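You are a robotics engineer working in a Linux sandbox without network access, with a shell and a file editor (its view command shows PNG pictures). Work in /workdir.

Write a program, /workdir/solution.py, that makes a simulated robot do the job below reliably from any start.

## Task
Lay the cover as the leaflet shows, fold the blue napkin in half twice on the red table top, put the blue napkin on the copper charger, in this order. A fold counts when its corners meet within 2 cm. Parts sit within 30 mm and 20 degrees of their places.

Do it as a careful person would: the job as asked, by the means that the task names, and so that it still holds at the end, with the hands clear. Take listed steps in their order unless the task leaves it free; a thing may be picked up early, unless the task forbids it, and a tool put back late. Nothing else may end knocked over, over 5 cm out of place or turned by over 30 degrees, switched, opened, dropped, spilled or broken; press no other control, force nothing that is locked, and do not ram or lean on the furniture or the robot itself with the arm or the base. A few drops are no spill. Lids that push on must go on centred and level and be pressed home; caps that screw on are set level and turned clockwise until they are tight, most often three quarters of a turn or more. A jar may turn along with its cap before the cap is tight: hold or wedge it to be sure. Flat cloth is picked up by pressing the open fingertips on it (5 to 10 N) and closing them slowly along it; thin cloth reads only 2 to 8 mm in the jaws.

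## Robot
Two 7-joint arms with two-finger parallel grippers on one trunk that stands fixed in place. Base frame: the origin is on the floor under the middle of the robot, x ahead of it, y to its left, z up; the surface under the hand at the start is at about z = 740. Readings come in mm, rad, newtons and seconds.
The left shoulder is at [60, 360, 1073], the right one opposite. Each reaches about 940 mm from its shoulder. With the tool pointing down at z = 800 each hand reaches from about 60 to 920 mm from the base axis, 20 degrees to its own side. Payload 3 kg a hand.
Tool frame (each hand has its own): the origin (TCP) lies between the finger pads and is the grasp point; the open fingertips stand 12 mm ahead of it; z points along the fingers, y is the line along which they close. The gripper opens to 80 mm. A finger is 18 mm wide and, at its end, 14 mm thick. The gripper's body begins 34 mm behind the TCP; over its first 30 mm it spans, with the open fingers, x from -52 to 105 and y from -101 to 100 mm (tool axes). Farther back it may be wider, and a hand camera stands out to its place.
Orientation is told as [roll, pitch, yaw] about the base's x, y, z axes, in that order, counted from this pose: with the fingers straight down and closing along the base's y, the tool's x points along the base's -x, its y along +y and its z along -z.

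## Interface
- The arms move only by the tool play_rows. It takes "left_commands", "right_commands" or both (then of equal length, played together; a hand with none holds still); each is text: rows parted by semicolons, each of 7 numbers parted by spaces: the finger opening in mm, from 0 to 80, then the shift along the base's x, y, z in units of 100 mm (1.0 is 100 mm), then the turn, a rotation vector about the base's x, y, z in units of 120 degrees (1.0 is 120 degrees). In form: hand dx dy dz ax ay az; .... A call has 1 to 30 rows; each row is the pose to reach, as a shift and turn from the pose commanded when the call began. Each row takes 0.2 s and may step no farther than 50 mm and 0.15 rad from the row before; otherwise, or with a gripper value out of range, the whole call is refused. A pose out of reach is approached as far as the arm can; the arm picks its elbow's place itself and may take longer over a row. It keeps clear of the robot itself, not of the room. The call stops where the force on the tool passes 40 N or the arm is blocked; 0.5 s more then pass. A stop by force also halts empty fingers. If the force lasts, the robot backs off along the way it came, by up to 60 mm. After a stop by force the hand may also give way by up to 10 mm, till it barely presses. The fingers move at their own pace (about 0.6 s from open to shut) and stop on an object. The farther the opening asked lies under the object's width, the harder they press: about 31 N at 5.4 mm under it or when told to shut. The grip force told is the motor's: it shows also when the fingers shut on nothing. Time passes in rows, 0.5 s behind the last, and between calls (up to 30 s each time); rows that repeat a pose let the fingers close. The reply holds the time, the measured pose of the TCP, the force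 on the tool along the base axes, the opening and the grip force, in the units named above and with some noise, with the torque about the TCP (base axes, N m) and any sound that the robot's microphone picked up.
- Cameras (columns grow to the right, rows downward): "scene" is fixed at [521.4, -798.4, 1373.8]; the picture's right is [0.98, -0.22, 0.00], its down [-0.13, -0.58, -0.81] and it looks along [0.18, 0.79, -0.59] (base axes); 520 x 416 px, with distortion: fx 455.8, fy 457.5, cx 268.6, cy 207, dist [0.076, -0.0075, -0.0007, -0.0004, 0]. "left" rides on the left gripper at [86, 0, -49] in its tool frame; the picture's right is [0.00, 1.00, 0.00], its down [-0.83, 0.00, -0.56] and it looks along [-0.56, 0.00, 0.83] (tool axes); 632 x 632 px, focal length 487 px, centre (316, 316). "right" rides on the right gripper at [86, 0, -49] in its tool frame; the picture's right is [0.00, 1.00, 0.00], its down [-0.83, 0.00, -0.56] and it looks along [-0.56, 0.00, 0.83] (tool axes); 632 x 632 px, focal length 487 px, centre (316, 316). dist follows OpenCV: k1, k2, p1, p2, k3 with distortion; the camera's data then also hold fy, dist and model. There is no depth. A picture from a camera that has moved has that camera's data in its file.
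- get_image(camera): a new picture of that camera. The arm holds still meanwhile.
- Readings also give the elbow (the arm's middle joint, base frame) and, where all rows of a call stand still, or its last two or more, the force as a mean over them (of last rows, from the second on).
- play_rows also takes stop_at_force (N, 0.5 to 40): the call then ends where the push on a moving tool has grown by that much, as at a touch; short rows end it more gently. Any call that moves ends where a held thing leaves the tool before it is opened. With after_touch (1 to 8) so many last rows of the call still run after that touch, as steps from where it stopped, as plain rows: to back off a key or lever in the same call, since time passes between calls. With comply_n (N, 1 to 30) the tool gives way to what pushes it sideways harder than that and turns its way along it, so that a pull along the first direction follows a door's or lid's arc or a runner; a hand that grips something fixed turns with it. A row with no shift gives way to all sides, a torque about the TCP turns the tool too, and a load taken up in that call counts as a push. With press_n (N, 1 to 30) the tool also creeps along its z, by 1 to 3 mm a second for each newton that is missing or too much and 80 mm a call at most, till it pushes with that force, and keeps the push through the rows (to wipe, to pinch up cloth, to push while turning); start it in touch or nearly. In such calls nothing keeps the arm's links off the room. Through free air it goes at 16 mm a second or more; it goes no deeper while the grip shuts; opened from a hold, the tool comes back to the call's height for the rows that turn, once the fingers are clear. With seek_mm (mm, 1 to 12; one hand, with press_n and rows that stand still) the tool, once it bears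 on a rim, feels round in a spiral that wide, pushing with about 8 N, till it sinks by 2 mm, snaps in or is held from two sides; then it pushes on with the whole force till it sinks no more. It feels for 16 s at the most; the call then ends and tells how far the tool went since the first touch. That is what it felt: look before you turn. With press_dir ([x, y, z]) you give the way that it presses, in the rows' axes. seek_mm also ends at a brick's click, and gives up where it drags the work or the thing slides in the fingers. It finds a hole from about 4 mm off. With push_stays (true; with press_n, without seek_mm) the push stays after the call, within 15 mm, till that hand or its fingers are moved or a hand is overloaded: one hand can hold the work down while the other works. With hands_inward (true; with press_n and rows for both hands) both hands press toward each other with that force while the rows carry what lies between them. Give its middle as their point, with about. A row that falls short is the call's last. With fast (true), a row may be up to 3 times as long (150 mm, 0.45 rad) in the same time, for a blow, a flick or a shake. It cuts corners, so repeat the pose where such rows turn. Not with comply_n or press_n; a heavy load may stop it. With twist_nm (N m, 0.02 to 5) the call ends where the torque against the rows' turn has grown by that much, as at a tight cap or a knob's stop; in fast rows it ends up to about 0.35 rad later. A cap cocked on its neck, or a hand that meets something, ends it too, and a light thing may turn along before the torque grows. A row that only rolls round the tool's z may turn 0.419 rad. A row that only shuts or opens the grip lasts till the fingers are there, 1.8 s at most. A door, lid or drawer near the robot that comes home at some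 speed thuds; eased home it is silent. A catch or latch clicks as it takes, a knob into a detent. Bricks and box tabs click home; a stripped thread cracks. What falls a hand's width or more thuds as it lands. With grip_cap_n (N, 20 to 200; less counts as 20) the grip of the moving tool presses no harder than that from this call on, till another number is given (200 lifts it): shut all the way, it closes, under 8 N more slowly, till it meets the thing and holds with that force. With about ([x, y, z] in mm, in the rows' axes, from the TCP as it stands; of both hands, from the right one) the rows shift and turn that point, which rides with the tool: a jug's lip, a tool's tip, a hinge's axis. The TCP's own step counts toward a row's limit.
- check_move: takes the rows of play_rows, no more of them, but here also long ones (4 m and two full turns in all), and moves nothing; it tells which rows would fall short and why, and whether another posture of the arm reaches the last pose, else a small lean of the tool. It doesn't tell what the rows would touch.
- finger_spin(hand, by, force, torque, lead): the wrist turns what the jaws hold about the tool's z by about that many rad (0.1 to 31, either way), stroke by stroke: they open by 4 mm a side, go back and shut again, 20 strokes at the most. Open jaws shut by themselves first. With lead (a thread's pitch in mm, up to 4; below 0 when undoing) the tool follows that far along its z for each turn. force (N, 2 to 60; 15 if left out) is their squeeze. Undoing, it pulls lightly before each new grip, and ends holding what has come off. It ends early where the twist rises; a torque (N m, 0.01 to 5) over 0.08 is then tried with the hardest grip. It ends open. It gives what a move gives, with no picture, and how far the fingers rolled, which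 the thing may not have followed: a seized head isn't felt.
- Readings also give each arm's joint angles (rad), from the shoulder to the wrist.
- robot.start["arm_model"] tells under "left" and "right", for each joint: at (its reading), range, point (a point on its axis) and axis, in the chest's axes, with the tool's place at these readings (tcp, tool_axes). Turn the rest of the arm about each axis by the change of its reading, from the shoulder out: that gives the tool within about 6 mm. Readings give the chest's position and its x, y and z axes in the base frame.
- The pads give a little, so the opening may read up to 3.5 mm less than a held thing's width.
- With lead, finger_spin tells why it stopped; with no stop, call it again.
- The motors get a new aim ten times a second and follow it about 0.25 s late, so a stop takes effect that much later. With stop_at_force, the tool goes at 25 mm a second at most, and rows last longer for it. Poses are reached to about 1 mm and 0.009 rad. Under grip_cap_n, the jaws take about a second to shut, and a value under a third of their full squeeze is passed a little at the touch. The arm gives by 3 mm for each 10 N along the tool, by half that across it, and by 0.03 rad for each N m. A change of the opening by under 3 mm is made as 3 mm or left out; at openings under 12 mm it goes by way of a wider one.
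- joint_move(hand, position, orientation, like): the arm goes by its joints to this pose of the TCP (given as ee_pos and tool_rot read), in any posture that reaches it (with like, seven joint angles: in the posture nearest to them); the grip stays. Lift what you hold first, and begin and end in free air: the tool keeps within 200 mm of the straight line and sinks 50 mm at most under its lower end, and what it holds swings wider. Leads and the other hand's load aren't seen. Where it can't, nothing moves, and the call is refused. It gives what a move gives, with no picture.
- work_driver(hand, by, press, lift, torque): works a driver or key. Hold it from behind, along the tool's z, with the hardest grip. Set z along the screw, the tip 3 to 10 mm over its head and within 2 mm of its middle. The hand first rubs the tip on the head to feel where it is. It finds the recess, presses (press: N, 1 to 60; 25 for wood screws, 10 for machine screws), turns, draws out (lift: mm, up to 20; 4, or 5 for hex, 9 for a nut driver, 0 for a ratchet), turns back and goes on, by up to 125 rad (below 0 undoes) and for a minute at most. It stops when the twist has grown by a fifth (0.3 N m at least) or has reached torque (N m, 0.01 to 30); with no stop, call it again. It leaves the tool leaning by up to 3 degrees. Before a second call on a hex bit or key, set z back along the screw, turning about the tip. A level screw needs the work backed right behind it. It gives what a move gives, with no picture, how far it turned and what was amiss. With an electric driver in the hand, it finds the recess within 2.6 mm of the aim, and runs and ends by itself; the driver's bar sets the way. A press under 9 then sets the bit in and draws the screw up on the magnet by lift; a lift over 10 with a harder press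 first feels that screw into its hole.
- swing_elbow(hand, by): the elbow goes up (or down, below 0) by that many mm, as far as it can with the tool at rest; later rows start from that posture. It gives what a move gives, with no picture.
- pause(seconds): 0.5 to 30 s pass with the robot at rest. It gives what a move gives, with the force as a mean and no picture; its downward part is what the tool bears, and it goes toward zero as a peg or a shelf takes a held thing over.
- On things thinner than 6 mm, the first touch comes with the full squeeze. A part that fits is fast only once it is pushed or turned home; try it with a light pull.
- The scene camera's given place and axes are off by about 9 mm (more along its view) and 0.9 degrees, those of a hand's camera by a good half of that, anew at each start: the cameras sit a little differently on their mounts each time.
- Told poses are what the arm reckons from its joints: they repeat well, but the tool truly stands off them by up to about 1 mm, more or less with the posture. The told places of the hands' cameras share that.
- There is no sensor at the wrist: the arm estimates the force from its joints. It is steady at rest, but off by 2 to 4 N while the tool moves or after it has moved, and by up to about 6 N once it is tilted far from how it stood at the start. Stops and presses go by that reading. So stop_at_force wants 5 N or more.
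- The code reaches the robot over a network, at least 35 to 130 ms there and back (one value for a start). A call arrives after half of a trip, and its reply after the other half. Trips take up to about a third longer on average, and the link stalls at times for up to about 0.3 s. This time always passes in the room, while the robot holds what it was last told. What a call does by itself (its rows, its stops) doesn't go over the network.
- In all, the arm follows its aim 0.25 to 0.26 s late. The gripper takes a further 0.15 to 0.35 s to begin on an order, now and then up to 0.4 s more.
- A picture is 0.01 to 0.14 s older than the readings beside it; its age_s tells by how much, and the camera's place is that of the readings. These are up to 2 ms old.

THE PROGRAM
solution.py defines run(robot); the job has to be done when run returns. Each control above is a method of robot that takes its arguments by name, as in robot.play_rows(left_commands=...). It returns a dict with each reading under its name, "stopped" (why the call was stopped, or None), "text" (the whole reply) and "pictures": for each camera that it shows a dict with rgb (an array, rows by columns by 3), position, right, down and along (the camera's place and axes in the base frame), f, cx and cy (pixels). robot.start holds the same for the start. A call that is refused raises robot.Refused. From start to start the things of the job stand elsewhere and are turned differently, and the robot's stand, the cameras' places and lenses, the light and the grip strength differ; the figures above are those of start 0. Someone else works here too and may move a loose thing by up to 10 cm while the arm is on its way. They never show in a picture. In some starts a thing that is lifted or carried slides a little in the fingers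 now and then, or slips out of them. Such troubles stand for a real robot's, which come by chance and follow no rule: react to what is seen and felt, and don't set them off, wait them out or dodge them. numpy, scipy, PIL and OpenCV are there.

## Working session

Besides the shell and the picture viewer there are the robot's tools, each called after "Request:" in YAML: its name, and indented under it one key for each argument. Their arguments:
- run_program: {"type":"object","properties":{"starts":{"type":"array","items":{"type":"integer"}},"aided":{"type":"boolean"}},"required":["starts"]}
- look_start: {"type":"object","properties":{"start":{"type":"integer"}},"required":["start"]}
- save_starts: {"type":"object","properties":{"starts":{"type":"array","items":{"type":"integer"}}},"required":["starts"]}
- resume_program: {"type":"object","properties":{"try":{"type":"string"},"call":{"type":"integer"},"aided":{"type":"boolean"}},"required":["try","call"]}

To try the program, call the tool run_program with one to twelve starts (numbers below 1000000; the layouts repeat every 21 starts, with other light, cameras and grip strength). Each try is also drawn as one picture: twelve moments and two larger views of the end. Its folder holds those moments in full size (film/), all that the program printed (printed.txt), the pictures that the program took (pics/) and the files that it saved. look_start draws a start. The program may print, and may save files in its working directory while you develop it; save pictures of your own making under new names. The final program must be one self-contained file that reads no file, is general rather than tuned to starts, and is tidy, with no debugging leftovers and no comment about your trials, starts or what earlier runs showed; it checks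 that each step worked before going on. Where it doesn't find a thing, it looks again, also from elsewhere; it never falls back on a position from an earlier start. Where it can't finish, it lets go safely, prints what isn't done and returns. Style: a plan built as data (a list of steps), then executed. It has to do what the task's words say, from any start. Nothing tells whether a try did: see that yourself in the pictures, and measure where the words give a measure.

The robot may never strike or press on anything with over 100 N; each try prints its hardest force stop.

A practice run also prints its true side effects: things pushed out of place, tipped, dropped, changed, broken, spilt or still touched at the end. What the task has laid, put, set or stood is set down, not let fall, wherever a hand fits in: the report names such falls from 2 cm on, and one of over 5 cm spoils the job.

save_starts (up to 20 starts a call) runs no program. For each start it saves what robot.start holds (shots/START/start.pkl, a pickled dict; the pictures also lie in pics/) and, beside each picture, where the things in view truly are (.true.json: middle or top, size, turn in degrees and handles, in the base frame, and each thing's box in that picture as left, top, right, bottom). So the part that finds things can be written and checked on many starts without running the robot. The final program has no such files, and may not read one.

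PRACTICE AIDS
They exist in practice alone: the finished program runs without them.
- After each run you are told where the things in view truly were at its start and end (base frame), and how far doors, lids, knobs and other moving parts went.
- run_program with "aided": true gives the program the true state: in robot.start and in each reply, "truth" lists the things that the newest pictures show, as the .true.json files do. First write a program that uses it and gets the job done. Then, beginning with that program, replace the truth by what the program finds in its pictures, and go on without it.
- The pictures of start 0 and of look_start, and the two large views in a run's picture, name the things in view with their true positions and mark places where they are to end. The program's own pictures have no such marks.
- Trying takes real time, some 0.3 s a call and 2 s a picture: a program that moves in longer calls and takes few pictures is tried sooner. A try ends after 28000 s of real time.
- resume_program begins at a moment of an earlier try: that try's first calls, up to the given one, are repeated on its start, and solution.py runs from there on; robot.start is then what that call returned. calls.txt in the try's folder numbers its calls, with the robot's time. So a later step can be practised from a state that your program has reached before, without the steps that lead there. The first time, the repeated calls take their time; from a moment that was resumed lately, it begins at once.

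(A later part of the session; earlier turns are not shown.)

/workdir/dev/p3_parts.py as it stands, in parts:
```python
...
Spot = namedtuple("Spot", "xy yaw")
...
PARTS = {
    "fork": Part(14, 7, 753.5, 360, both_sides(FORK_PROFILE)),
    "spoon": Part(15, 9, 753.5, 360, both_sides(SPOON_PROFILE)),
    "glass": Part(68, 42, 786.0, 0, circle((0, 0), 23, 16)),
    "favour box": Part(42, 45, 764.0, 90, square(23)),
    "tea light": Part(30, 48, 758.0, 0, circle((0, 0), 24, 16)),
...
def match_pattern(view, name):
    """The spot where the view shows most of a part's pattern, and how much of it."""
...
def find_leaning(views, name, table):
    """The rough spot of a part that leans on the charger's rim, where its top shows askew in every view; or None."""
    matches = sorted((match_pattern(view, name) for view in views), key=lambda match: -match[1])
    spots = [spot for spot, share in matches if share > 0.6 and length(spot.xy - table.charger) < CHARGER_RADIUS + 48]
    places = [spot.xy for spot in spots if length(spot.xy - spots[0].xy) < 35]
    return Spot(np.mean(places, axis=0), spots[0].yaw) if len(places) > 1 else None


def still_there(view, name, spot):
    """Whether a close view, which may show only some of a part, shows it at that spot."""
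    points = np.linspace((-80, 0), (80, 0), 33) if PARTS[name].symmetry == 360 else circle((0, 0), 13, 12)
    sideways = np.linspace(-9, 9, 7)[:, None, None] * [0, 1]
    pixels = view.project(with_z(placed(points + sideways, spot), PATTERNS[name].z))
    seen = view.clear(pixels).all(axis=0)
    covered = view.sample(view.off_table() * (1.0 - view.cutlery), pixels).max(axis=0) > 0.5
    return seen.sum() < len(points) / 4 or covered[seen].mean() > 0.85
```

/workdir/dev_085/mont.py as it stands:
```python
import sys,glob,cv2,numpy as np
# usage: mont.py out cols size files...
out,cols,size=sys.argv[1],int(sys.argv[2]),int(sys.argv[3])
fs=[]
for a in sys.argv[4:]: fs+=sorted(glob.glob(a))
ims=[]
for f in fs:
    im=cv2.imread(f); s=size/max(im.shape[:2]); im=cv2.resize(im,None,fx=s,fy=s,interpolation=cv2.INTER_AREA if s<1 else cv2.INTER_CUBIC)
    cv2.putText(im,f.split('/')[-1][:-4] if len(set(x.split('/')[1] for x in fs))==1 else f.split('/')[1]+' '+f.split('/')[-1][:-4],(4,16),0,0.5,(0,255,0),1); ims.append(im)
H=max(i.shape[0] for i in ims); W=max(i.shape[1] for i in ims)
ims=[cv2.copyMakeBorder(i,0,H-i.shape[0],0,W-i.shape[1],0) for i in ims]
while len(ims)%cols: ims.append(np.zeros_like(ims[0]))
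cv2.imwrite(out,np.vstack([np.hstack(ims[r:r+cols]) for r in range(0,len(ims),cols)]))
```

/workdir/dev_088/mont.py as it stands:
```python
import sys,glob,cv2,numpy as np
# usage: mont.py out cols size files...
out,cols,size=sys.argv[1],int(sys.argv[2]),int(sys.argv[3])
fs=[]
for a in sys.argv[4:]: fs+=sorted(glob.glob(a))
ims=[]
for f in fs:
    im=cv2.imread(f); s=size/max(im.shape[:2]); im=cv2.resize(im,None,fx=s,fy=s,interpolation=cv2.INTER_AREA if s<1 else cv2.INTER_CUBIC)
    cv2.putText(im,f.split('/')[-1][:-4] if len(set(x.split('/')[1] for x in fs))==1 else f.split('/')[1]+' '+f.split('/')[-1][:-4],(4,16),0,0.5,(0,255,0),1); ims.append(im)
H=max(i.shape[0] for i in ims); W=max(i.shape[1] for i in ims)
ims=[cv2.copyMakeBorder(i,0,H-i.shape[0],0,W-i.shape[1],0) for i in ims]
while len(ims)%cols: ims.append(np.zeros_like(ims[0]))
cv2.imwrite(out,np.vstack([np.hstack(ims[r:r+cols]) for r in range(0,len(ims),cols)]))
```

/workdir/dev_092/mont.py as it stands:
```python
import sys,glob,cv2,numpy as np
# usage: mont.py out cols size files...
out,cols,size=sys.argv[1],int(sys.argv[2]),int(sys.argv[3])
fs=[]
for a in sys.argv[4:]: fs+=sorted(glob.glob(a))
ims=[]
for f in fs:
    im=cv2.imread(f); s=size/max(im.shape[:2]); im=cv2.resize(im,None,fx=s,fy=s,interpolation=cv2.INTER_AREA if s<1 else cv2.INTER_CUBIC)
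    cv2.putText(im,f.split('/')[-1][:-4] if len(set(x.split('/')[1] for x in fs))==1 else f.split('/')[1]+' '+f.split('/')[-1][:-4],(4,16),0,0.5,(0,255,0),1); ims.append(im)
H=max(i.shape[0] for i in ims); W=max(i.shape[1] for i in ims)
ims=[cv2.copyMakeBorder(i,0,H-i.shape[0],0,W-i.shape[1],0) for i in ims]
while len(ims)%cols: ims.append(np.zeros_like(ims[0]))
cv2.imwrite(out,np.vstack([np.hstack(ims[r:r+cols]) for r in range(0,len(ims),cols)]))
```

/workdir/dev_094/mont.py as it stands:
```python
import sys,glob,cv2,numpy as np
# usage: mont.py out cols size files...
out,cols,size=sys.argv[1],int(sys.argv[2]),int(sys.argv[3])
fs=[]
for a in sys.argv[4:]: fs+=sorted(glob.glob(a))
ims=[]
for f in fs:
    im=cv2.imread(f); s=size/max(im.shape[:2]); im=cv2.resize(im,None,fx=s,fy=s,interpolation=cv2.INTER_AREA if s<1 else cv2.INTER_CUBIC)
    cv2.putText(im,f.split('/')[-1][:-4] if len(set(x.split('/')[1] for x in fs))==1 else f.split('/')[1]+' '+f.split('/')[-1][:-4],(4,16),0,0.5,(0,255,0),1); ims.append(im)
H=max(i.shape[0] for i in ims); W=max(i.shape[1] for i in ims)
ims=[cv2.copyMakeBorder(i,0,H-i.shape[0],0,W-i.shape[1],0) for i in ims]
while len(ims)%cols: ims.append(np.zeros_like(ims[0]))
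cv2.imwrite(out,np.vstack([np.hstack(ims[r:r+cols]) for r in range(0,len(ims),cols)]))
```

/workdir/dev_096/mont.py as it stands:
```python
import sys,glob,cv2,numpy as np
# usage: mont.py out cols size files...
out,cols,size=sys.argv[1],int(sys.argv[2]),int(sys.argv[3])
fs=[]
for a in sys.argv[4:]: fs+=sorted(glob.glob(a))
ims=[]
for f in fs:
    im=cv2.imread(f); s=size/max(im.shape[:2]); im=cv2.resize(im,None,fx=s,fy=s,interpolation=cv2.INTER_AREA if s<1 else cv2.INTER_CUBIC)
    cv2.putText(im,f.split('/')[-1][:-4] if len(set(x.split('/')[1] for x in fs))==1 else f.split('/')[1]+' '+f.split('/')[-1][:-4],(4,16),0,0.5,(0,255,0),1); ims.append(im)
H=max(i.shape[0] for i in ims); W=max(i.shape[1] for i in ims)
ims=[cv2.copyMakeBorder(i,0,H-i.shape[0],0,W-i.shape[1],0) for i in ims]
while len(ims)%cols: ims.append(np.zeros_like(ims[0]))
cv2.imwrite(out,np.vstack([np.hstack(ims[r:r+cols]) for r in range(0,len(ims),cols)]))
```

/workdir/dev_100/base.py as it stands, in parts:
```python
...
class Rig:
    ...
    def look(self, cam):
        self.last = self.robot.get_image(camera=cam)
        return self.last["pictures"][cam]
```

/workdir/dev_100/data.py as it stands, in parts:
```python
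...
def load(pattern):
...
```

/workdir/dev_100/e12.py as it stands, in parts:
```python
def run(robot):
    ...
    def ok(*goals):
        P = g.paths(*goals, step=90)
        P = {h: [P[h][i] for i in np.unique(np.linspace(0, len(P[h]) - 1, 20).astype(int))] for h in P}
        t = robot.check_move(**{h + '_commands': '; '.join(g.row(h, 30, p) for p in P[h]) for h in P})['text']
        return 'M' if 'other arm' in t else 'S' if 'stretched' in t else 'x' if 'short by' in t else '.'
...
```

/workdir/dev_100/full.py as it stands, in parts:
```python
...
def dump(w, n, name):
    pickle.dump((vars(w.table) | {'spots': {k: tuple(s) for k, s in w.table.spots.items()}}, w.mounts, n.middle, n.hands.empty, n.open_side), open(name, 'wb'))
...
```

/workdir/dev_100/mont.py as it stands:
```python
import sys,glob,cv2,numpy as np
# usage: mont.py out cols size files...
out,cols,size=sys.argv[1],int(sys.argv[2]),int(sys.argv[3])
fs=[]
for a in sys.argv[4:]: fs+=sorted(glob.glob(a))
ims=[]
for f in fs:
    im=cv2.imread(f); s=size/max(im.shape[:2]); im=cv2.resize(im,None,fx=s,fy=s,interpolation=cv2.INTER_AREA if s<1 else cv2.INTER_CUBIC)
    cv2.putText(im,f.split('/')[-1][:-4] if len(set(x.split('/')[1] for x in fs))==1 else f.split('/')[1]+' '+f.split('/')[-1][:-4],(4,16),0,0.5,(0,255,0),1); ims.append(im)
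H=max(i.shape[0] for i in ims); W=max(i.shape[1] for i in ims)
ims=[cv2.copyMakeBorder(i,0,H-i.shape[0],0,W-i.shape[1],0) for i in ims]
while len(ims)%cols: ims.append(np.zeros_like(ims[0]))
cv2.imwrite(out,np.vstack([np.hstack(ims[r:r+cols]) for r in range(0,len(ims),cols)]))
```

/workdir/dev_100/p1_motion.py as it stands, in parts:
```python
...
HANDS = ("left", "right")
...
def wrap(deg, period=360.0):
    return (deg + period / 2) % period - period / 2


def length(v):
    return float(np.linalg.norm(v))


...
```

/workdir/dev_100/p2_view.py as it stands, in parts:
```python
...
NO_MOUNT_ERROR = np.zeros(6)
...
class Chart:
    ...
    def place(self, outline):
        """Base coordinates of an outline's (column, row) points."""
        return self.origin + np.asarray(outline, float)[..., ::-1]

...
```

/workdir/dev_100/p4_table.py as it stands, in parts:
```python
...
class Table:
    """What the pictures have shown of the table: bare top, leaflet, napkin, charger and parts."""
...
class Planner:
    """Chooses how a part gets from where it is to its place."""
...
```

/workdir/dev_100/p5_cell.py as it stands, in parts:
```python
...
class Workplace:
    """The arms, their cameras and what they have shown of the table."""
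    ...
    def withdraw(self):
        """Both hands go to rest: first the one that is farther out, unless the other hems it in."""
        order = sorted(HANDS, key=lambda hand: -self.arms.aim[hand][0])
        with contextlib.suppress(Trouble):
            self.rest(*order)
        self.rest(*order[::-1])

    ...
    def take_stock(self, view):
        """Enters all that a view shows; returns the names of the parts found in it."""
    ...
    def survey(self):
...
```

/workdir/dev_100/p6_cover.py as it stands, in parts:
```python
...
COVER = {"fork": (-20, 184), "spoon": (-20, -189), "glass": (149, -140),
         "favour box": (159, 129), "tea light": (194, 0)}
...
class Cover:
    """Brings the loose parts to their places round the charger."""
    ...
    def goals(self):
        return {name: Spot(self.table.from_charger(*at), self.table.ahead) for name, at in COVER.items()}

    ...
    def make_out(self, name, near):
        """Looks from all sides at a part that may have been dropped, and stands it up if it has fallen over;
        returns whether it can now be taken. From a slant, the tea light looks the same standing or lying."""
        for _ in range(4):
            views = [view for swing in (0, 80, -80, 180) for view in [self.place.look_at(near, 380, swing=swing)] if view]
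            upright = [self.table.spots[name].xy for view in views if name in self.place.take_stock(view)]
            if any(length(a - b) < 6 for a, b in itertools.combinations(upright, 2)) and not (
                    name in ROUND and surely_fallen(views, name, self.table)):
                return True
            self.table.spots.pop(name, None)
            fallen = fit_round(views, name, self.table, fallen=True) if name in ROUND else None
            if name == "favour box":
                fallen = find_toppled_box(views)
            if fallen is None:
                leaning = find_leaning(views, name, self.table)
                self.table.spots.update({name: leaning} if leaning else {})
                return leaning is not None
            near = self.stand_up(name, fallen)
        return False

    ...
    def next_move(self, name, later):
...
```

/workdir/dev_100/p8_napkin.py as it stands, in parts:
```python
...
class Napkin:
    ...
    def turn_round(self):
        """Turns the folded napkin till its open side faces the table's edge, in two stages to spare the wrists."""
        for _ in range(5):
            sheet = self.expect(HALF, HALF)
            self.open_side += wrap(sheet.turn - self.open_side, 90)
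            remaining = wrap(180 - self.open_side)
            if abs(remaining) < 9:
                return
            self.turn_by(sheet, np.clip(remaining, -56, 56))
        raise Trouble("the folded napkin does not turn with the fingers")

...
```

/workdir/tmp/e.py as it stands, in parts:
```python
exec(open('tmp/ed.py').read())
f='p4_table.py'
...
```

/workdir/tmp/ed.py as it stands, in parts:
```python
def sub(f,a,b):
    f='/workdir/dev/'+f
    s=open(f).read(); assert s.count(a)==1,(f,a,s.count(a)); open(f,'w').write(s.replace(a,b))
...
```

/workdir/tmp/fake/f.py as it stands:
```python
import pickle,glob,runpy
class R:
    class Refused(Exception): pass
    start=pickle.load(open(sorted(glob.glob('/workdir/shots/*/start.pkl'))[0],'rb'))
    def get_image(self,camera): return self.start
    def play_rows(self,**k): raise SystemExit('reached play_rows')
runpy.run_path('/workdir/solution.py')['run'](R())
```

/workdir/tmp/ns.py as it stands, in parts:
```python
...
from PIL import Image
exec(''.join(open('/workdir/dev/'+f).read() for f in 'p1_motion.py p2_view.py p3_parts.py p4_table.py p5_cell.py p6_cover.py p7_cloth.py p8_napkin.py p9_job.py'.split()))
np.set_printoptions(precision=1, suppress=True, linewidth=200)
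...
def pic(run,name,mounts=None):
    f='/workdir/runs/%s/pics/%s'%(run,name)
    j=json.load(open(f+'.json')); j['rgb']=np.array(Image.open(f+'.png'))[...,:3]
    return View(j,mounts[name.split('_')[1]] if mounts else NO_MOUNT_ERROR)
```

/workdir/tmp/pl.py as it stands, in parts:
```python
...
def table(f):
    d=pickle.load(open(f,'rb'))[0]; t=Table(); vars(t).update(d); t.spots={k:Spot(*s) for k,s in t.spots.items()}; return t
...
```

```bash
cd /workdir; python3 - <<'E'
exec(open('tmp/ed.py').read())
sub('p3_parts.py','''def still_there(view, name, spot):''','''def find_crowded(views, name, table):
    """The spot of a part that shows poorly, as it does beside the leaflet, if two views agree on it; or None."""
    others = [spot.xy for other, spot in table.spots.items() if other != name]
    spots = [spot for spot, share in (match_pattern(view, name) for view in views)
             if share > 0.66 and all(length(spot.xy - xy) > 25 for xy in others)]
    return next((a for a, b in itertools.combinations(spots, 2)
                 if length(a.xy - b.xy) < 6 and abs(wrap(a.yaw - b.yaw, PARTS[name].symmetry or 360)) < 5), None)


def still_there(view, name, spot):''')
sub('p6_cover.py','''                leaning = find_leaning(views, name, self.table)
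                self.table.spots.update({name: leaning} if leaning else {})
                return leaning is not None
''','''                spot = find_leaning(views, name, self.table) or find_crowded(views, name, self.table)
                self.table.spots.update({name: spot} if spot else {})
                return spot is not None
''')
sub('p8_napkin.py','''in two stages to spare the wrists."""
''','''in two stages to spare the wrists.
        The arms begin from their rest, as an elbow left out by the fold would swing in against the other arm."""
        self.place.withdraw()
''')
E
cat > tmp/t24.py <<'E'
exec(open('/workdir/tmp/ns.py').read())
run='100_start21005'
fs=[f.split('/')[-1][:-4] for f in sorted(glob.glob('/workdir/runs/%s/pics/*.png'%run))]
class FakeArms:
    def __init__(s): s.q={h:[f for f in fs if f.endswith(h) and int(f[:3])>0] for h in HANDS}
    def picture(s,h):
        f='/workdir/runs/%s/pics/%s'%(run,s.q[h].pop(0)); s.last=f
        j=json.load(open(f+'.json')); j['rgb']=np.array(Image.open(f+'.png'))[...,:3]; return j
w=Workplace.__new__(Workplace); w.arms=FakeArms(); w.table=Table(); w.mounts={h:NO_MOUNT_ERROR for h in HANDS}
w.travel=lambda *a,**k:None
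w.survey(); print(w.arms.last,w.table.spots,w.table.charger,w.table.edge)
t=w.table
t.spots['glass']=Spot(np.array([628.,-520]),0)
c=Cover(w)
print(Planner(t).next_move('fork',c.goals(),list(COVER)[1:]))
for f in ['076_left','088_left','090_left','093_left']: w.take_stock(pic(run,f,w.mounts))
V=[pic(run,f,w.mounts) for f in ['095_left','097_left','100_left','102_left']]
for v in V: print(w.take_stock(v),match_pattern(v,'fork'))
t.spots.pop('fork',None)
s=find_crowded(V,'fork',t); print(s)
for n in PARTS: print(n,find_crowded(V,n,t))
t.spots['fork']=s
import time
for b in (0,2.5):
    t0=time.time(); print(Planner(t,b).next_move('fork',c.goals(),list(COVER)[1:]),time.time()-t0)
pickle.dump(vars(t)|{'spots':{k:tuple(s) for k,s in t.spots.items()}},open('/workdir/tmp/t21005.pkl','wb'))
E
python3 tmp/t24.py
```

```text
/workdir/runs/100_start21005/pics/048_left {'fork': Spot(xy=array([850. , 234.1]), yaw=np.float64(-87.00718225494234)), 'spoon': Spot(xy=array([757.4, 198.9]), yaw=np.float64(-101.69933251256077)), 'tea light': Spot(xy=array([827.,  61.]), yaw=0.0), 'glass': Spot(xy=array([733.7,  32.4]), yaw=0.0), 'favour box': Spot(xy=array([ 849., -355.]), yaw=np.float64(0.0))} [ 649.  -169.9] -200.2960219192155
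('fork', Pull(cost=200.0, hand='left', start=array([ 856.8,  243. ,  758.4,    0. ,   20. , -189.1]), end=array([ 818.2,  307.3,  758.4,    0. ,   20. , -189.1])))
{'spoon'} (Spot(xy=array([889.3, 271.5]), yaw=np.float64(-83.69456837661681)), np.float32(0.61743367))
{'spoon'} (Spot(xy=array([889.1, 271.7]), yaw=np.float64(-83.48074381822164)), np.float32(0.7473621))
{'spoon', 'tea light'} (Spot(xy=array([888.1, 271.2]), yaw=np.float64(-83.65401162792398)), np.float32(0.75849646))
{'spoon', 'fork'} (Spot(xy=array([887.1, 271.3]), yaw=np.float64(-83.14267343483544)), np.float32(0.7749433))
Spot(xy=array([889.1, 271.7]), yaw=np.float64(-83.48074381822164))
fork Spot(xy=array([889.1, 271.7]), yaw=np.float64(-83.48074381822164))
spoon Spot(xy=array([760.3, 198.8]), yaw=np.float64(-101.00761045568322))
glass None
favour box None
tea light None
('fork', Pull(cost=200.0, hand='left', start=array([ 892.7,  281.8,  758.9,    0. ,   30. , -166.1]), end=array([ 818.1,  289.7,  758.9,    0. ,   30. , -166.1]))) 0.4678325653076172
('fork', Pull(cost=200.0, hand='left', start=array([ 892.7,  281.8,  758.9,    0. ,   30. , -166.1]), end=array([ 818.1,  289.7,  758.9,    0. ,   30. , -166.1]))) 0.6392138004302979
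```

```bash
cd /workdir; ./mk2.sh p9_job.py; cd tmp/fake; python3 f.py | tail -1; cd /workdir; cp -r dev dev_101; cp solution.py solution_101.py; diff solution_100.py solution.py
```

```text
2302 ../solution.py
653a654,662
> def find_crowded(views, name, table):
>     """The spot of a part that shows poorly, as it does beside the leaflet, if two views agree on it; or None."""
>     others = [spot.xy for other, spot in table.spots.items() if other != name]
>     spots = [spot for spot, share in (match_pattern(view, name) for view in views)
>              if share > 0.66 and all(length(spot.xy - xy) > 25 for xy in others)]
>     return next((a for a, b in itertools.combinations(spots, 2)
>                  if length(a.xy - b.xy) < 6 and abs(wrap(a.yaw - b.yaw, PARTS[name].symmetry or 360)) < 5), None)
> 
> 
1293,1295c1302,1304
<                 leaning = find_leaning(views, name, self.table)
<                 self.table.spots.update({name: leaning} if leaning else {})
<                 return leaning is not None
---
>                 spot = find_leaning(views, name, self.table) or find_crowded(views, name, self.table)
>                 self.table.spots.update({name: spot} if spot else {})
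>                 return spot is not None
2173c2182,2184
<         """Turns the folded napkin till its open side faces the table's edge, in two stages to spare the wrists."""
---
>         """Turns the folded napkin till its open side faces the table's edge, in two stages to spare the wrists.
>         The arms begin from their rest, as an elbow left out by the fold would swing in against the other arm."""
>         self.place.withdraw()
reached play_rows
```

Request:
run_program:
  starts: [21012,21013,21014,21015,21016,21017,21018,21019,21020,21021,21026,21029]

```text
start 21012: the program ran to its end; ended at 820 s after 380 calls; force stops 0; side effects: none; picture: runs/101_start21012/film.png
truly, at the start (base frame, mm): dessert fork middle [841.0, 216.0, 746.0], turned -107.0 degrees; dessert spoon middle [721.0, 243.0, 747.0], turned -83.0 degrees; blue shot glass middle [703.0, 57.0, 774.0], turned -76.0 degrees; pink favour box middle [738.0, -407.0, 761.0], turned -91.0 degrees; gold tea light middle [803.0, 57.0, 755.0], turned -71.0 degrees; blue napkin middle [588.0, 220.0, 758.0], its own corners [[619.0, 304.0, 742.0], [673.0, 174.0, 741.0], [638.0, 104.0, 741.0], [505.0, 228.0, 741.0]], 29% lying open; red table top top [810.0, 0.0, 740.0], turned -90.0 degrees; cover charger top [650.0, -170.0, 745.0], turned -90.0 degrees; copper charger middle [650.0, -170.0, 747.0], turned -90.0 degrees
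truly, at the end (base frame, mm): dessert fork middle [632.0, 12.0, 746.0], turned 0.0 degrees; dessert spoon middle [628.0, -362.0, 747.0], turned -1.0 degrees; blue shot glass middle [799.0, -312.0, 774.0], turned -114.0 degrees; pink favour box middle [807.0, -42.0, 761.0], turned 0.0 degrees; gold tea light middle [842.0, -171.0, 755.0], turned -161.0 degrees; blue napkin middle [643.0, -164.0, 747.0], its own corners [[558.0, -242.0, 748.0], [557.0, -239.0, 747.0], [558.0, -237.0, 750.0], [562.0, -239.0, 751.0]], 26% lying open; cover charger top [643.0, -167.0, 745.0], turned -88.0 degrees
moving the glass: the right hand did not get there (stopped in row 3 (right hand): the held thing left the tool; the commanded pose is now the measured one)
The cover is laid, and the napkin lies folded on the charger.

start 21013: the program ran to its end; ended at 718 s after 339 calls; force stops 0; side effects: none; picture: runs/101_start21013/film.png
truly, at the start (base frame, mm): dessert fork middle [850.0, 287.0, 746.0], turned -96.0 degrees; dessert spoon middle [761.0, 247.0, 747.0], turned -101.0 degrees; blue shot glass middle [680.0, 106.0, 774.0], turned -60.0 degrees; pink favour box middle [670.0, -462.0, 761.0], turned -80.0 degrees; gold tea light middle [842.0, -21.0, 755.0], turned -86.0 degrees; blue napkin middle [588.0, 220.0, 758.0], its own corners [[619.0, 304.0, 742.0], [673.0, 174.0, 741.0], [638.0, 104.0, 741.0], [505.0, 228.0, 741.0]], 29% lying open; red table top top [810.0, 0.0, 740.0], turned -90.0 degrees; cover charger top [650.0, -170.0, 745.0], turned -90.0 degrees; copper charger middle [650.0, -170.0, 747.0], turned -90.0 degrees
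truly, at the end (base frame, mm): dessert fork middle [628.0, 13.0, 746.0], turned 0.0 degrees; dessert spoon middle [628.0, -363.0, 747.0], turned 0.0 degrees; blue shot glass middle [799.0, -307.0, 774.0], turned -150.0 degrees; pink favour box middle [806.0, -41.0, 761.0], turned -89.0 degrees; gold tea light middle [842.0, -170.0, 755.0], turned -101.0 degrees; blue napkin middle [652.0, -166.0, 747.0], its own corners [[565.0, -241.0, 747.0], [563.0, -235.0, 747.0], [564.0, -239.0, 751.0], [566.0, -239.0, 750.0]], 26% lying open; red table top top [810.0, 0.0, 740.0], turned -90.0 degrees; cover charger top [650.0, -170.0, 745.0], turned -90.0 degrees
The cover is laid, and the napkin lies folded on the charger.

start 21014: the program ran to its end; ended at 709 s after 347 calls; force stops 0; side effects: none; picture: runs/101_start21014/film.png
truly, at the start (base frame, mm): dessert fork middle [823.0, 237.0, 746.0], turned -71.0 degrees; dessert spoon middle [727.0, 195.0, 747.0], turned -85.0 degrees; blue shot glass middle [734.0, 10.0, 774.0], turned -78.0 degrees; pink favour box middle [896.0, -380.0, 761.0], turned -64.0 degrees; gold tea light middle [732.0, -69.0, 755.0], turned -70.0 degrees; blue napkin middle [588.0, 120.0, 758.0], its own corners [[619.0, 205.0, 742.0], [673.0, 74.0, 741.0], [638.0, 4.0, 741.0], [505.0, 128.0, 741.0]], 29% lying open; red table top top [810.0, -100.0, 740.0], turned -90.0 degrees; cover charger top [650.0, -270.0, 745.0], turned -90.0 degrees; copper charger middle [650.0, -270.0, 747.0], turned -90.0 degrees
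truly, at the end (base frame, mm): dessert fork middle [628.0, -85.0, 746.0], turned -1.0 degrees; dessert spoon middle [627.0, -454.0, 747.0], turned 0.0 degrees; blue shot glass middle [795.0, -413.0, 774.0], turned -108.0 degrees; pink favour box middle [808.0, -140.0, 761.0], turned -90.0 degrees; gold tea light middle [840.0, -271.0, 755.0], turned -130.0 degrees; blue napkin middle [643.0, -261.0, 747.0], its own corners [[559.0, -339.0, 748.0], [559.0, -338.0, 747.0], [553.0, -331.0, 748.0], [562.0, -337.0, 750.0]], 26% lying open; red table top top [810.0, -100.0, 740.0], turned -90.0 degrees; cover charger top [642.0, -266.0, 745.0], turned -88.0 degrees; copper charger middle [642.0, -266.0, 747.0], turned -88.0 degrees
The cover is laid, and the napkin lies folded on the charger.

start 21015: the program ran to its end; ended at 753 s after 338 calls; force stops 0; side effects: none; picture: runs/101_start21015/film.png
truly, at the start (base frame, mm): dessert fork middle [820.0, 270.0, 746.0], turned -93.0 degrees; dessert spoon middle [899.0, 375.0, 747.0], turned -91.0 degrees; blue shot glass middle [742.0, 152.0, 774.0], turned -56.0 degrees; pink favour box middle [687.0, -308.0, 761.0], turned -95.0 degrees; gold tea light middle [820.0, 135.0, 755.0], turned -104.0 degrees; blue napkin middle [588.0, 320.0, 758.0], its own corners [[619.0, 405.0, 742.0], [673.0, 274.0, 741.0], [638.0, 204.0, 741.0], [505.0, 328.0, 741.0]], 29% lying open; red table top top [810.0, 100.0, 740.0], turned -90.0 degrees; cover charger top [650.0, -70.0, 745.0], turned -90.0 degrees; copper charger middle [650.0, -70.0, 747.0], turned -90.0 degrees
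truly, at the end (base frame, mm): dessert fork middle [630.0, 114.0, 746.0], turned 0.0 degrees; dessert spoon middle [628.0, -260.0, 747.0], turned 0.0 degrees; blue shot glass middle [798.0, -210.0, 774.0], turned -87.0 degrees; pink favour box middle [810.0, 59.0, 761.0], turned -1.0 degrees; gold tea light middle [843.0, -70.0, 755.0], turned -45.0 degrees; blue napkin middle [647.0, -64.0, 747.0], its own corners [[563.0, -142.0, 747.0], [562.0, -140.0, 747.0], [559.0, -137.0, 750.0], [565.0, -139.0, 750.0]], 26% lying open; cover charger top [646.0, -68.0, 745.0], turned -89.0 degrees
The cover is laid, and the napkin lies folded on the charger.

start 21016: the program ran to its end; ended at 683 s after 322 calls; force stops 0; side effects: none; picture: runs/101_start21016/film.png
truly, at the start (base frame, mm): dessert fork middle [817.0, 240.0, 746.0], turned -72.0 degrees; dessert spoon middle [730.0, 327.0, 747.0], turned -83.0 degrees; blue shot glass middle [734.0, 144.0, 774.0], turned -102.0 degrees; pink favour box middle [872.0, -389.0, 761.0], turned -56.0 degrees; gold tea light middle [762.0, 44.0, 755.0], turned -113.0 degrees; blue napkin middle [588.0, 220.0, 758.0], its own corners [[619.0, 305.0, 742.0], [673.0, 174.0, 741.0], [638.0, 104.0, 741.0], [505.0, 228.0, 741.0]], 29% lying open; red table top top [810.0, 0.0, 740.0], turned -90.0 degrees; cover charger top [650.0, -170.0, 745.0], turned -90.0 degrees; copper charger middle [650.0, -170.0, 747.0], turned -90.0 degrees
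truly, at the end (base frame, mm): dessert fork middle [629.0, 14.0, 746.0], turned 0.0 degrees; dessert spoon middle [627.0, -363.0, 747.0], turned -1.0 degrees; blue shot glass middle [798.0, -310.0, 774.0], turned -116.0 degrees; pink favour box middle [807.0, -41.0, 761.0], turned 0.0 degrees; gold tea light middle [843.0, -170.0, 755.0], turned -84.0 degrees; blue napkin middle [644.0, -163.0, 747.0], its own corners [[559.0, -238.0, 747.0], [558.0, -236.0, 747.0], [557.0, -235.0, 751.0], [560.0, -236.0, 750.0]], 26% lying open; red table top top [810.0, 0.0, 740.0], turned -90.0 degrees; cover charger top [642.0, -167.0, 745.0], turned -88.0 degrees
The cover is laid, and the napkin lies folded on the charger.

start 21017: the program ran to its end; ended at 749 s after 345 calls; force stops 0; side effects: none; picture: runs/101_start21017/film.png
truly, at the start (base frame, mm): dessert fork middle [882.0, 181.0, 746.0], turned -104.0 degrees; dessert spoon middle [756.0, 203.0, 747.0], turned -93.0 degrees; blue shot glass middle [702.0, 33.0, 774.0], turned -123.0 degrees; pink favour box middle [801.0, -474.0, 761.0], turned -84.0 degrees; gold tea light middle [785.0, -49.0, 755.0], turned -119.0 degrees; blue napkin middle [588.0, 120.0, 758.0], its own corners [[619.0, 204.0, 742.0], [673.0, 74.0, 741.0], [638.0, 4.0, 741.0], [505.0, 128.0, 741.0]], 29% lying open; red table top top [810.0, -100.0, 740.0], turned -90.0 degrees; cover charger top [650.0, -270.0, 745.0], turned -90.0 degrees; copper charger middle [650.0, -270.0, 747.0], turned -90.0 degrees
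truly, at the end (base frame, mm): dessert fork middle [628.0, -86.0, 746.0], turned 0.0 degrees; dessert spoon middle [629.0, -463.0, 747.0], turned 0.0 degrees; blue shot glass middle [799.0, -410.0, 774.0], turned -139.0 degrees; pink favour box middle [808.0, -141.0, 761.0], turned 180.0 degrees; gold tea light middle [842.0, -270.0, 755.0], turned -134.0 degrees; blue napkin middle [650.0, -266.0, 747.0], its own corners [[563.0, -341.0, 748.0], [562.0, -338.0, 747.0], [561.0, -337.0, 751.0], [566.0, -337.0, 750.0]], 26% lying open; red table top top [810.0, -100.0, 740.0], turned -90.0 degrees; cover charger top [650.0, -270.0, 745.0], turned -90.0 degrees; copper charger middle [650.0, -270.0, 747.0], turned -90.0 degrees
The cover is laid, and the napkin lies folded on the charger.

start 21018: the program ran to its end; ended at 722 s after 332 calls; force stops 0; side effects: none; picture: runs/101_start21018/film.png
truly, at the start (base frame, mm): dessert fork middle [851.0, 292.0, 746.0], turned -96.0 degrees; dessert spoon middle [746.0, 280.0, 747.0], turned -112.0 degrees; blue shot glass middle [709.0, 80.0, 774.0], turned -62.0 degrees; pink favour box middle [845.0, -295.0, 761.0], turned -75.0 degrees; gold tea light middle [864.0, -77.0, 755.0], turned -85.0 degrees; blue napkin middle [588.0, 220.0, 758.0], its own corners [[619.0, 305.0, 742.0], [673.0, 174.0, 741.0], [638.0, 104.0, 741.0], [505.0, 228.0, 741.0]], 29% lying open; red table top top [810.0, 0.0, 740.0], turned -90.0 degrees; cover charger top [650.0, -170.0, 745.0], turned -90.0 degrees; copper charger middle [650.0, -170.0, 747.0], turned -90.0 degrees
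truly, at the end (base frame, mm): dessert fork middle [763.0, 297.0, 747.0], turned -101.0 degrees; dessert spoon middle [742.0, 281.0, 747.0], turned -115.0 degrees; blue shot glass middle [709.0, 80.0, 774.0], turned -62.0 degrees; pink favour box middle [845.0, -295.0, 761.0], turned -75.0 degrees; blue napkin middle [588.0, 220.0, 758.0], its own corners [[619.0, 305.0, 742.0], [673.0, 174.0, 741.0], [638.0, 104.0, 741.0], [505.0, 228.0, 741.0]], 29% lying open; cover charger top [650.0, -170.0, 745.0], turned -90.0 degrees
moving the fork: the left hand did not get there (stopped in row 8 (left hand): the held thing left the tool; the commanded pose is now the measured one)
lay the fork: the fork is not to be seen
lay the fork: the fork is not to be seen
lay the fork: the fork is not to be seen
lay the fork: the fork is not to be seen
Not done: lay the fork; lay the spoon; lay the glass; lay the favour box; lay the tea light; spread the napkin; check the cover before folding; fold the napkin in half; fold it in half again; turn its open side to the edge; put the napkin on the charger; check the cover at the end

start 21019: the program ran to its end; ended at 704 s after 347 calls; force stops 0; side effects: none; picture: runs/101_start21019/film.png
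truly, at the start (base frame, mm): dessert fork middle [845.0, 334.0, 746.0], turned -72.0 degrees; dessert spoon middle [724.0, 281.0, 747.0], turned -84.0 degrees; blue shot glass middle [820.0, 122.0, 774.0], turned -116.0 degrees; pink favour box middle [777.0, -383.0, 761.0], turned -53.0 degrees; gold tea light middle [701.0, 107.0, 755.0], turned -86.0 degrees; blue napkin middle [588.0, 220.0, 758.0], its own corners [[619.0, 305.0, 742.0], [673.0, 174.0, 741.0], [638.0, 104.0, 741.0], [505.0, 228.0, 741.0]], 29% lying open; red table top top [810.0, 0.0, 740.0], turned -90.0 degrees; cover charger top [650.0, -170.0, 745.0], turned -90.0 degrees; copper charger middle [650.0, -170.0, 747.0], turned -90.0 degrees
truly, at the end (base frame, mm): dessert fork middle [628.0, 14.0, 746.0], turned 0.0 degrees; dessert spoon middle [628.0, -359.0, 747.0], turned -1.0 degrees; blue shot glass middle [796.0, -311.0, 774.0], turned -177.0 degrees; pink favour box middle [806.0, -40.0, 761.0], turned -90.0 degrees; gold tea light middle [842.0, -170.0, 755.0], turned -117.0 degrees; blue napkin middle [650.0, -165.0, 747.0], its own corners [[563.0, -241.0, 748.0], [563.0, -239.0, 747.0], [560.0, -236.0, 751.0], [566.0, -237.0, 750.0]], 26% lying open; red table top top [810.0, 0.0, 740.0], turned -90.0 degrees; cover charger top [650.0, -170.0, 745.0], turned -90.0 degrees
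The cover is laid, and the napkin lies folded on the charger.

start 21020: the program ran to its end; ended at 739 s after 353 calls; force stops 0; side effects: none; picture: runs/101_start21020/film.png
truly, at the start (base frame, mm): dessert fork middle [919.0, 310.0, 746.0], turned -71.0 degrees; dessert spoon middle [759.0, 304.0, 747.0], turned -84.0 degrees; blue shot glass middle [730.0, 100.0, 774.0], turned -95.0 degrees; pink favour box middle [806.0, -434.0, 761.0], turned -113.0 degrees; gold tea light middle [809.0, 76.0, 755.0], turned -112.0 degrees; blue napkin middle [588.0, 220.0, 758.0], its own corners [[619.0, 304.0, 742.0], [673.0, 174.0, 741.0], [638.0, 104.0, 741.0], [505.0, 228.0, 741.0]], 29% lying open; red table top top [810.0, 0.0, 740.0], turned -90.0 degrees; cover charger top [650.0, -170.0, 745.0], turned -90.0 degrees; copper charger middle [650.0, -170.0, 747.0], turned -90.0 degrees
truly, at the end (base frame, mm): dessert fork middle [629.0, 14.0, 746.0], turned 0.0 degrees; dessert spoon middle [627.0, -363.0, 747.0], turned -1.0 degrees; blue shot glass middle [798.0, -311.0, 774.0], turned -112.0 degrees; pink favour box middle [810.0, -42.0, 761.0], turned 179.0 degrees; gold tea light middle [843.0, -171.0, 755.0], turned 128.0 degrees; blue napkin middle [644.0, -161.0, 747.0], its own corners [[560.0, -238.0, 747.0], [559.0, -237.0, 747.0], [560.0, -236.0, 751.0], [562.0, -237.0, 750.0]], 26% lying open; red table top top [810.0, 0.0, 740.0], turned -90.0 degrees; cover charger top [642.0, -166.0, 745.0], turned -88.0 degrees
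The cover is laid, and the napkin lies folded on the charger.

start 21021: the program ran to its end; ended at 733 s after 337 calls; force stops 0; side effects: none; picture: runs/101_start21021/film.png
truly, at the start (base frame, mm): dessert fork middle [831.0, 275.0, 746.0], turned -92.0 degrees; dessert spoon middle [764.0, 339.0, 747.0], turned -94.0 degrees; blue shot glass middle [736.0, 136.0, 774.0], turned -62.0 degrees; pink favour box middle [856.0, -436.0, 761.0], turned -82.0 degrees; gold tea light middle [813.0, 103.0, 755.0], turned -95.0 degrees; blue napkin middle [588.0, 220.0, 758.0], its own corners [[619.0, 304.0, 742.0], [673.0, 174.0, 741.0], [638.0, 104.0, 741.0], [505.0, 228.0, 741.0]], 29% lying open; red table top top [810.0, 0.0, 740.0], turned -90.0 degrees; cover charger top [650.0, -170.0, 745.0], turned -90.0 degrees; copper charger middle [650.0, -170.0, 747.0], turned -90.0 degrees
truly, at the end (base frame, mm): dessert fork middle [627.0, 13.0, 746.0], turned 0.0 degrees; dessert spoon middle [628.0, -356.0, 747.0], turned 1.0 degrees; blue shot glass middle [799.0, -310.0, 774.0], turned -77.0 degrees; pink favour box middle [807.0, -41.0, 761.0], turned -90.0 degrees; gold tea light middle [843.0, -171.0, 755.0], turned 176.0 degrees; blue napkin middle [646.0, -165.0, 747.0], its own corners [[559.0, -240.0, 748.0], [558.0, -238.0, 747.0], [557.0, -236.0, 750.0], [563.0, -238.0, 750.0]], 26% lying open; cover charger top [645.0, -169.0, 745.0], turned -89.0 degrees
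The cover is laid, and the napkin lies folded on the charger.

start 21026: the program ran to its end; ended at 868 s after 411 calls; force stops 0; side effects: none; picture: runs/101_start21026/film.png
truly, at the start (base frame, mm): dessert fork middle [852.0, 237.0, 746.0], turned -87.0 degrees; dessert spoon middle [757.0, 200.0, 747.0], turned -102.0 degrees; blue shot glass middle [735.0, 31.0, 774.0], turned -129.0 degrees; pink favour box middle [850.0, -357.0, 761.0], turned -91.0 degrees; gold tea light middle [828.0, 59.0, 755.0], turned -71.0 degrees; blue napkin middle [588.0, 220.0, 758.0], its own corners [[619.0, 304.0, 742.0], [673.0, 174.0, 741.0], [638.0, 104.0, 741.0], [505.0, 228.0, 741.0]], 29% lying open; red table top top [810.0, 0.0, 740.0], turned -90.0 degrees; cover charger top [650.0, -170.0, 745.0], turned -90.0 degrees; copper charger middle [650.0, -170.0, 747.0], turned -90.0 degrees
truly, at the end (base frame, mm): dessert fork middle [629.0, 14.0, 746.0], turned 0.0 degrees; dessert spoon middle [628.0, -359.0, 747.0], turned 1.0 degrees; blue shot glass middle [792.0, -311.0, 774.0], turned -180.0 degrees; pink favour box middle [806.0, -41.0, 761.0], turned -90.0 degrees; gold tea light middle [842.0, -171.0, 755.0], turned -134.0 degrees; blue napkin middle [652.0, -167.0, 747.0], its own corners [[565.0, -241.0, 748.0], [564.0, -239.0, 747.0], [563.0, -235.0, 750.0], [567.0, -238.0, 751.0]], 26% lying open; red table top top [810.0, 0.0, 740.0], turned -90.0 degrees; cover charger top [650.0, -170.0, 745.0], turned -90.0 degrees
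moving the glass: the right hand did not get there (stopped in row 17 (right hand): the held thing left the tool; the commanded pose is now the measured one)
The cover is laid, and the napkin lies folded on the charger.

start 21029: the program ran to its end; ended at 832 s after 399 calls; force stops 4, the hardest at 40 N; side effects: none; picture: runs/101_start21029/film.png
truly, at the start (base frame, mm): dessert fork middle [826.0, 331.0, 746.0], turned -89.0 degrees; dessert spoon middle [746.0, 268.0, 747.0], turned -106.0 degrees; blue shot glass middle [713.0, 27.0, 774.0], turned -128.0 degrees; pink favour box middle [733.0, -426.0, 761.0], turned -62.0 degrees; gold tea light middle [781.0, 112.0, 755.0], turned -70.0 degrees; blue napkin middle [588.0, 220.0, 758.0], its own corners [[619.0, 304.0, 742.0], [673.0, 174.0, 741.0], [638.0, 104.0, 741.0], [505.0, 228.0, 741.0]], 29% lying open; red table top top [810.0, 0.0, 740.0], turned -90.0 degrees; cover charger top [650.0, -170.0, 745.0], turned -90.0 degrees; copper charger middle [650.0, -170.0, 747.0], turned -90.0 degrees
truly, at the end (base frame, mm): dessert fork middle [627.0, 14.0, 746.0], turned 0.0 degrees; dessert spoon middle [627.0, -360.0, 747.0], turned 0.0 degrees; blue shot glass middle [795.0, -312.0, 774.0], turned -161.0 degrees; pink favour box middle [806.0, -42.0, 761.0], turned -179.0 degrees; gold tea light middle [843.0, -170.0, 755.0], turned -101.0 degrees; blue napkin middle [566.0, 172.0, 743.0], its own corners [[504.0, 74.0, 741.0], [502.0, 77.0, 741.0], [506.0, 78.0, 745.0], [509.0, 77.0, 745.0]], 26% lying open; red table top top [810.0, 0.0, 740.0], turned -90.0 degrees; cover charger top [650.0, -170.0, 745.0], turned -90.0 degrees
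moving the glass: the right hand did not get there (stopped in row 17 (right hand): the held thing left the tool; the commanded pose is now the measured one)
moving the fork: the left hand did not get there (stopped in row 4 (left hand): the held thing left the tool; the commanded pose is now the measured one)
moving the spoon: the right hand did not get there (stopped in row 1 (right hand): the held thing left the tool; the commanded pose is now the measured one)
moving the favour box: the right hand did not get there (stopped in row 9 (right hand): the held thing left the tool; the commanded pose is now the measured one)
turn its open side to the edge: the hands did not get there (stopped in row 3 (right hand): the force on the tool passed its limit at 40 N (the readings are from after the stop); the commanded pose is now the measured one)
turn its open side to the edge: the hands did not get there (stopped in row 3 (right hand): the force on the tool passed its limit at 40 N (the readings are from after the stop); the commanded pose is now the measured one)
turn its open side to the edge: the hands did not get there (stopped in row 17 (right hand): the force on the tool passed its limit at 40 N (the readings are from after the stop); the commanded pose is now the measured one)
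turn its open side to the edge: the hands did not get there (stopped in row 3 (right hand): the force on the tool passed its limit at 40 N (the readings are from after the stop); the commanded pose is now the measured one)
Not done: turn its open side to the edge; put the napkin on the charger; check the cover at the end
```

```bash
cd /workdir; tail -75 runs/101_start21029/calls.txt | tr '\n' ';' | sed 's/ s / /g;s/play_rows/P/g;s/get_image/I/g;s/check_move/C/g'; echo; ls runs/101_start21029/film; p=runs/101_start21029/pics; ls $p/*.png | tail -8; python3 dev/mont.py tmp/a.png 3 500 $(ls $p/*_left.png | tail -6); p=runs/101_start21018/pics; ls $p | grep png | sed -n 18,40p | tr '\n' ' '; sed -n 38,70p runs/101_start21018/calls.txt | tr '\n' ';' | sed 's/ s / /g;s/play_rows/P/g;s/get_image/I/g;s/check_move/C/g'
```

```text
325 672.1 P;326 672.2 I;327 672.5 I;328 673.9 P;329 675.4 P;330 675.5 I;331 675.8 I;332 680.0 P;333 681.0 P;334 682.5 P;335 683.6 P;336 686.0 P;337 690.1 P;338 694.3 P;339 694.4 I;340 697.5 P;341 700.6 joint_move;342 702.8 P;343 702.9 I;344 703.8 P;345 707.0 P;346 708.4 P;347 710.2 P;348 711.6 P;349 713.6 P;350 715.5 P;351 718.8 P;352 721.6 joint_move;353 725.0 P;354 727.3 P;355 727.4 I;356 728.3 P;357 732.2 P;358 734.4 P;359 736.2 P;360 737.6 P;361 739.5 P;362 741.5 P;363 744.7 P;364 747.6 joint_move;365 751.0 P;366 753.5 P;367 753.6 I;368 754.5 P;369 758.5 P;370 760.7 P;371 762.5 P;372 763.9 P;373 768.6 P;374 770.0 P;375 774.0 P;376 776.1 joint_move;377 779.8 P;378 782.1 P;379 782.2 I;380 783.2 P;381 788.9 P;382 791.1 P;383 793.1 P;384 794.5 P;385 800.9 P;386 802.9 P;387 804.7 P;388 808.7 P;389 812.2 P;390 812.3 I;391 814.0 P;392 817.2 P;393 819.3 P;394 821.1 P;395 822.5 P;396 823.8 P;397 825.7 P;398 829.3 P;399 832.3 P;
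00_0s.png
01_28s.png
02_68s.png
03_94s.png
04_135s.png
05_197s.png
06_254s.png
07_355s.png
08_440s.png
09_548s.png
10_758s.png
11_832s.png
runs/101_start21029/pics/375_left.png
runs/101_start21029/pics/376_right.png
runs/101_start21029/pics/385_left.png
runs/101_start21029/pics/389_left.png
runs/101_start21029/pics/402_left.png
runs/101_start21029/pics/414_left.png
runs/101_start21029/pics/427_left.png
runs/101_start21029/pics/439_left.png
038_right.png 041_right.png 044_right.png 048_left.png 052_right.png 056_left.png 059_left.png 072_right.png 076_left.png 078_left.png 081_left.png 083_left.png 086_left.png 088_left.png 091_left.png 094_left.png 096_left.png 098_left.png 101_left.png 103_left.png 106_left.png 108_left.png 110_left.png 38 59.1 P;39 59.2 I;40 62.6 P;41 65.0 P;42 65.1 I;43 70.4 P;44 73.4 P;45 73.5 I;46 80.7 P;47 80.8 I;48 84.0 P;49 85.1 P;50 86.1 P;51 88.2 P;52 90.0 P;53 91.2 P;54 92.0 P;55 95.9 P;56 98.3 P;57 98.4 I;58 103.3 P;59 105.5 P;60 105.6 I;61 109.8 P;62 109.9 I;63 116.1 P;64 116.2 I;65 121.3 P;66 121.4 I;67 124.4 P;68 124.5 I;69 129.6 P;70 129.7 I;
```

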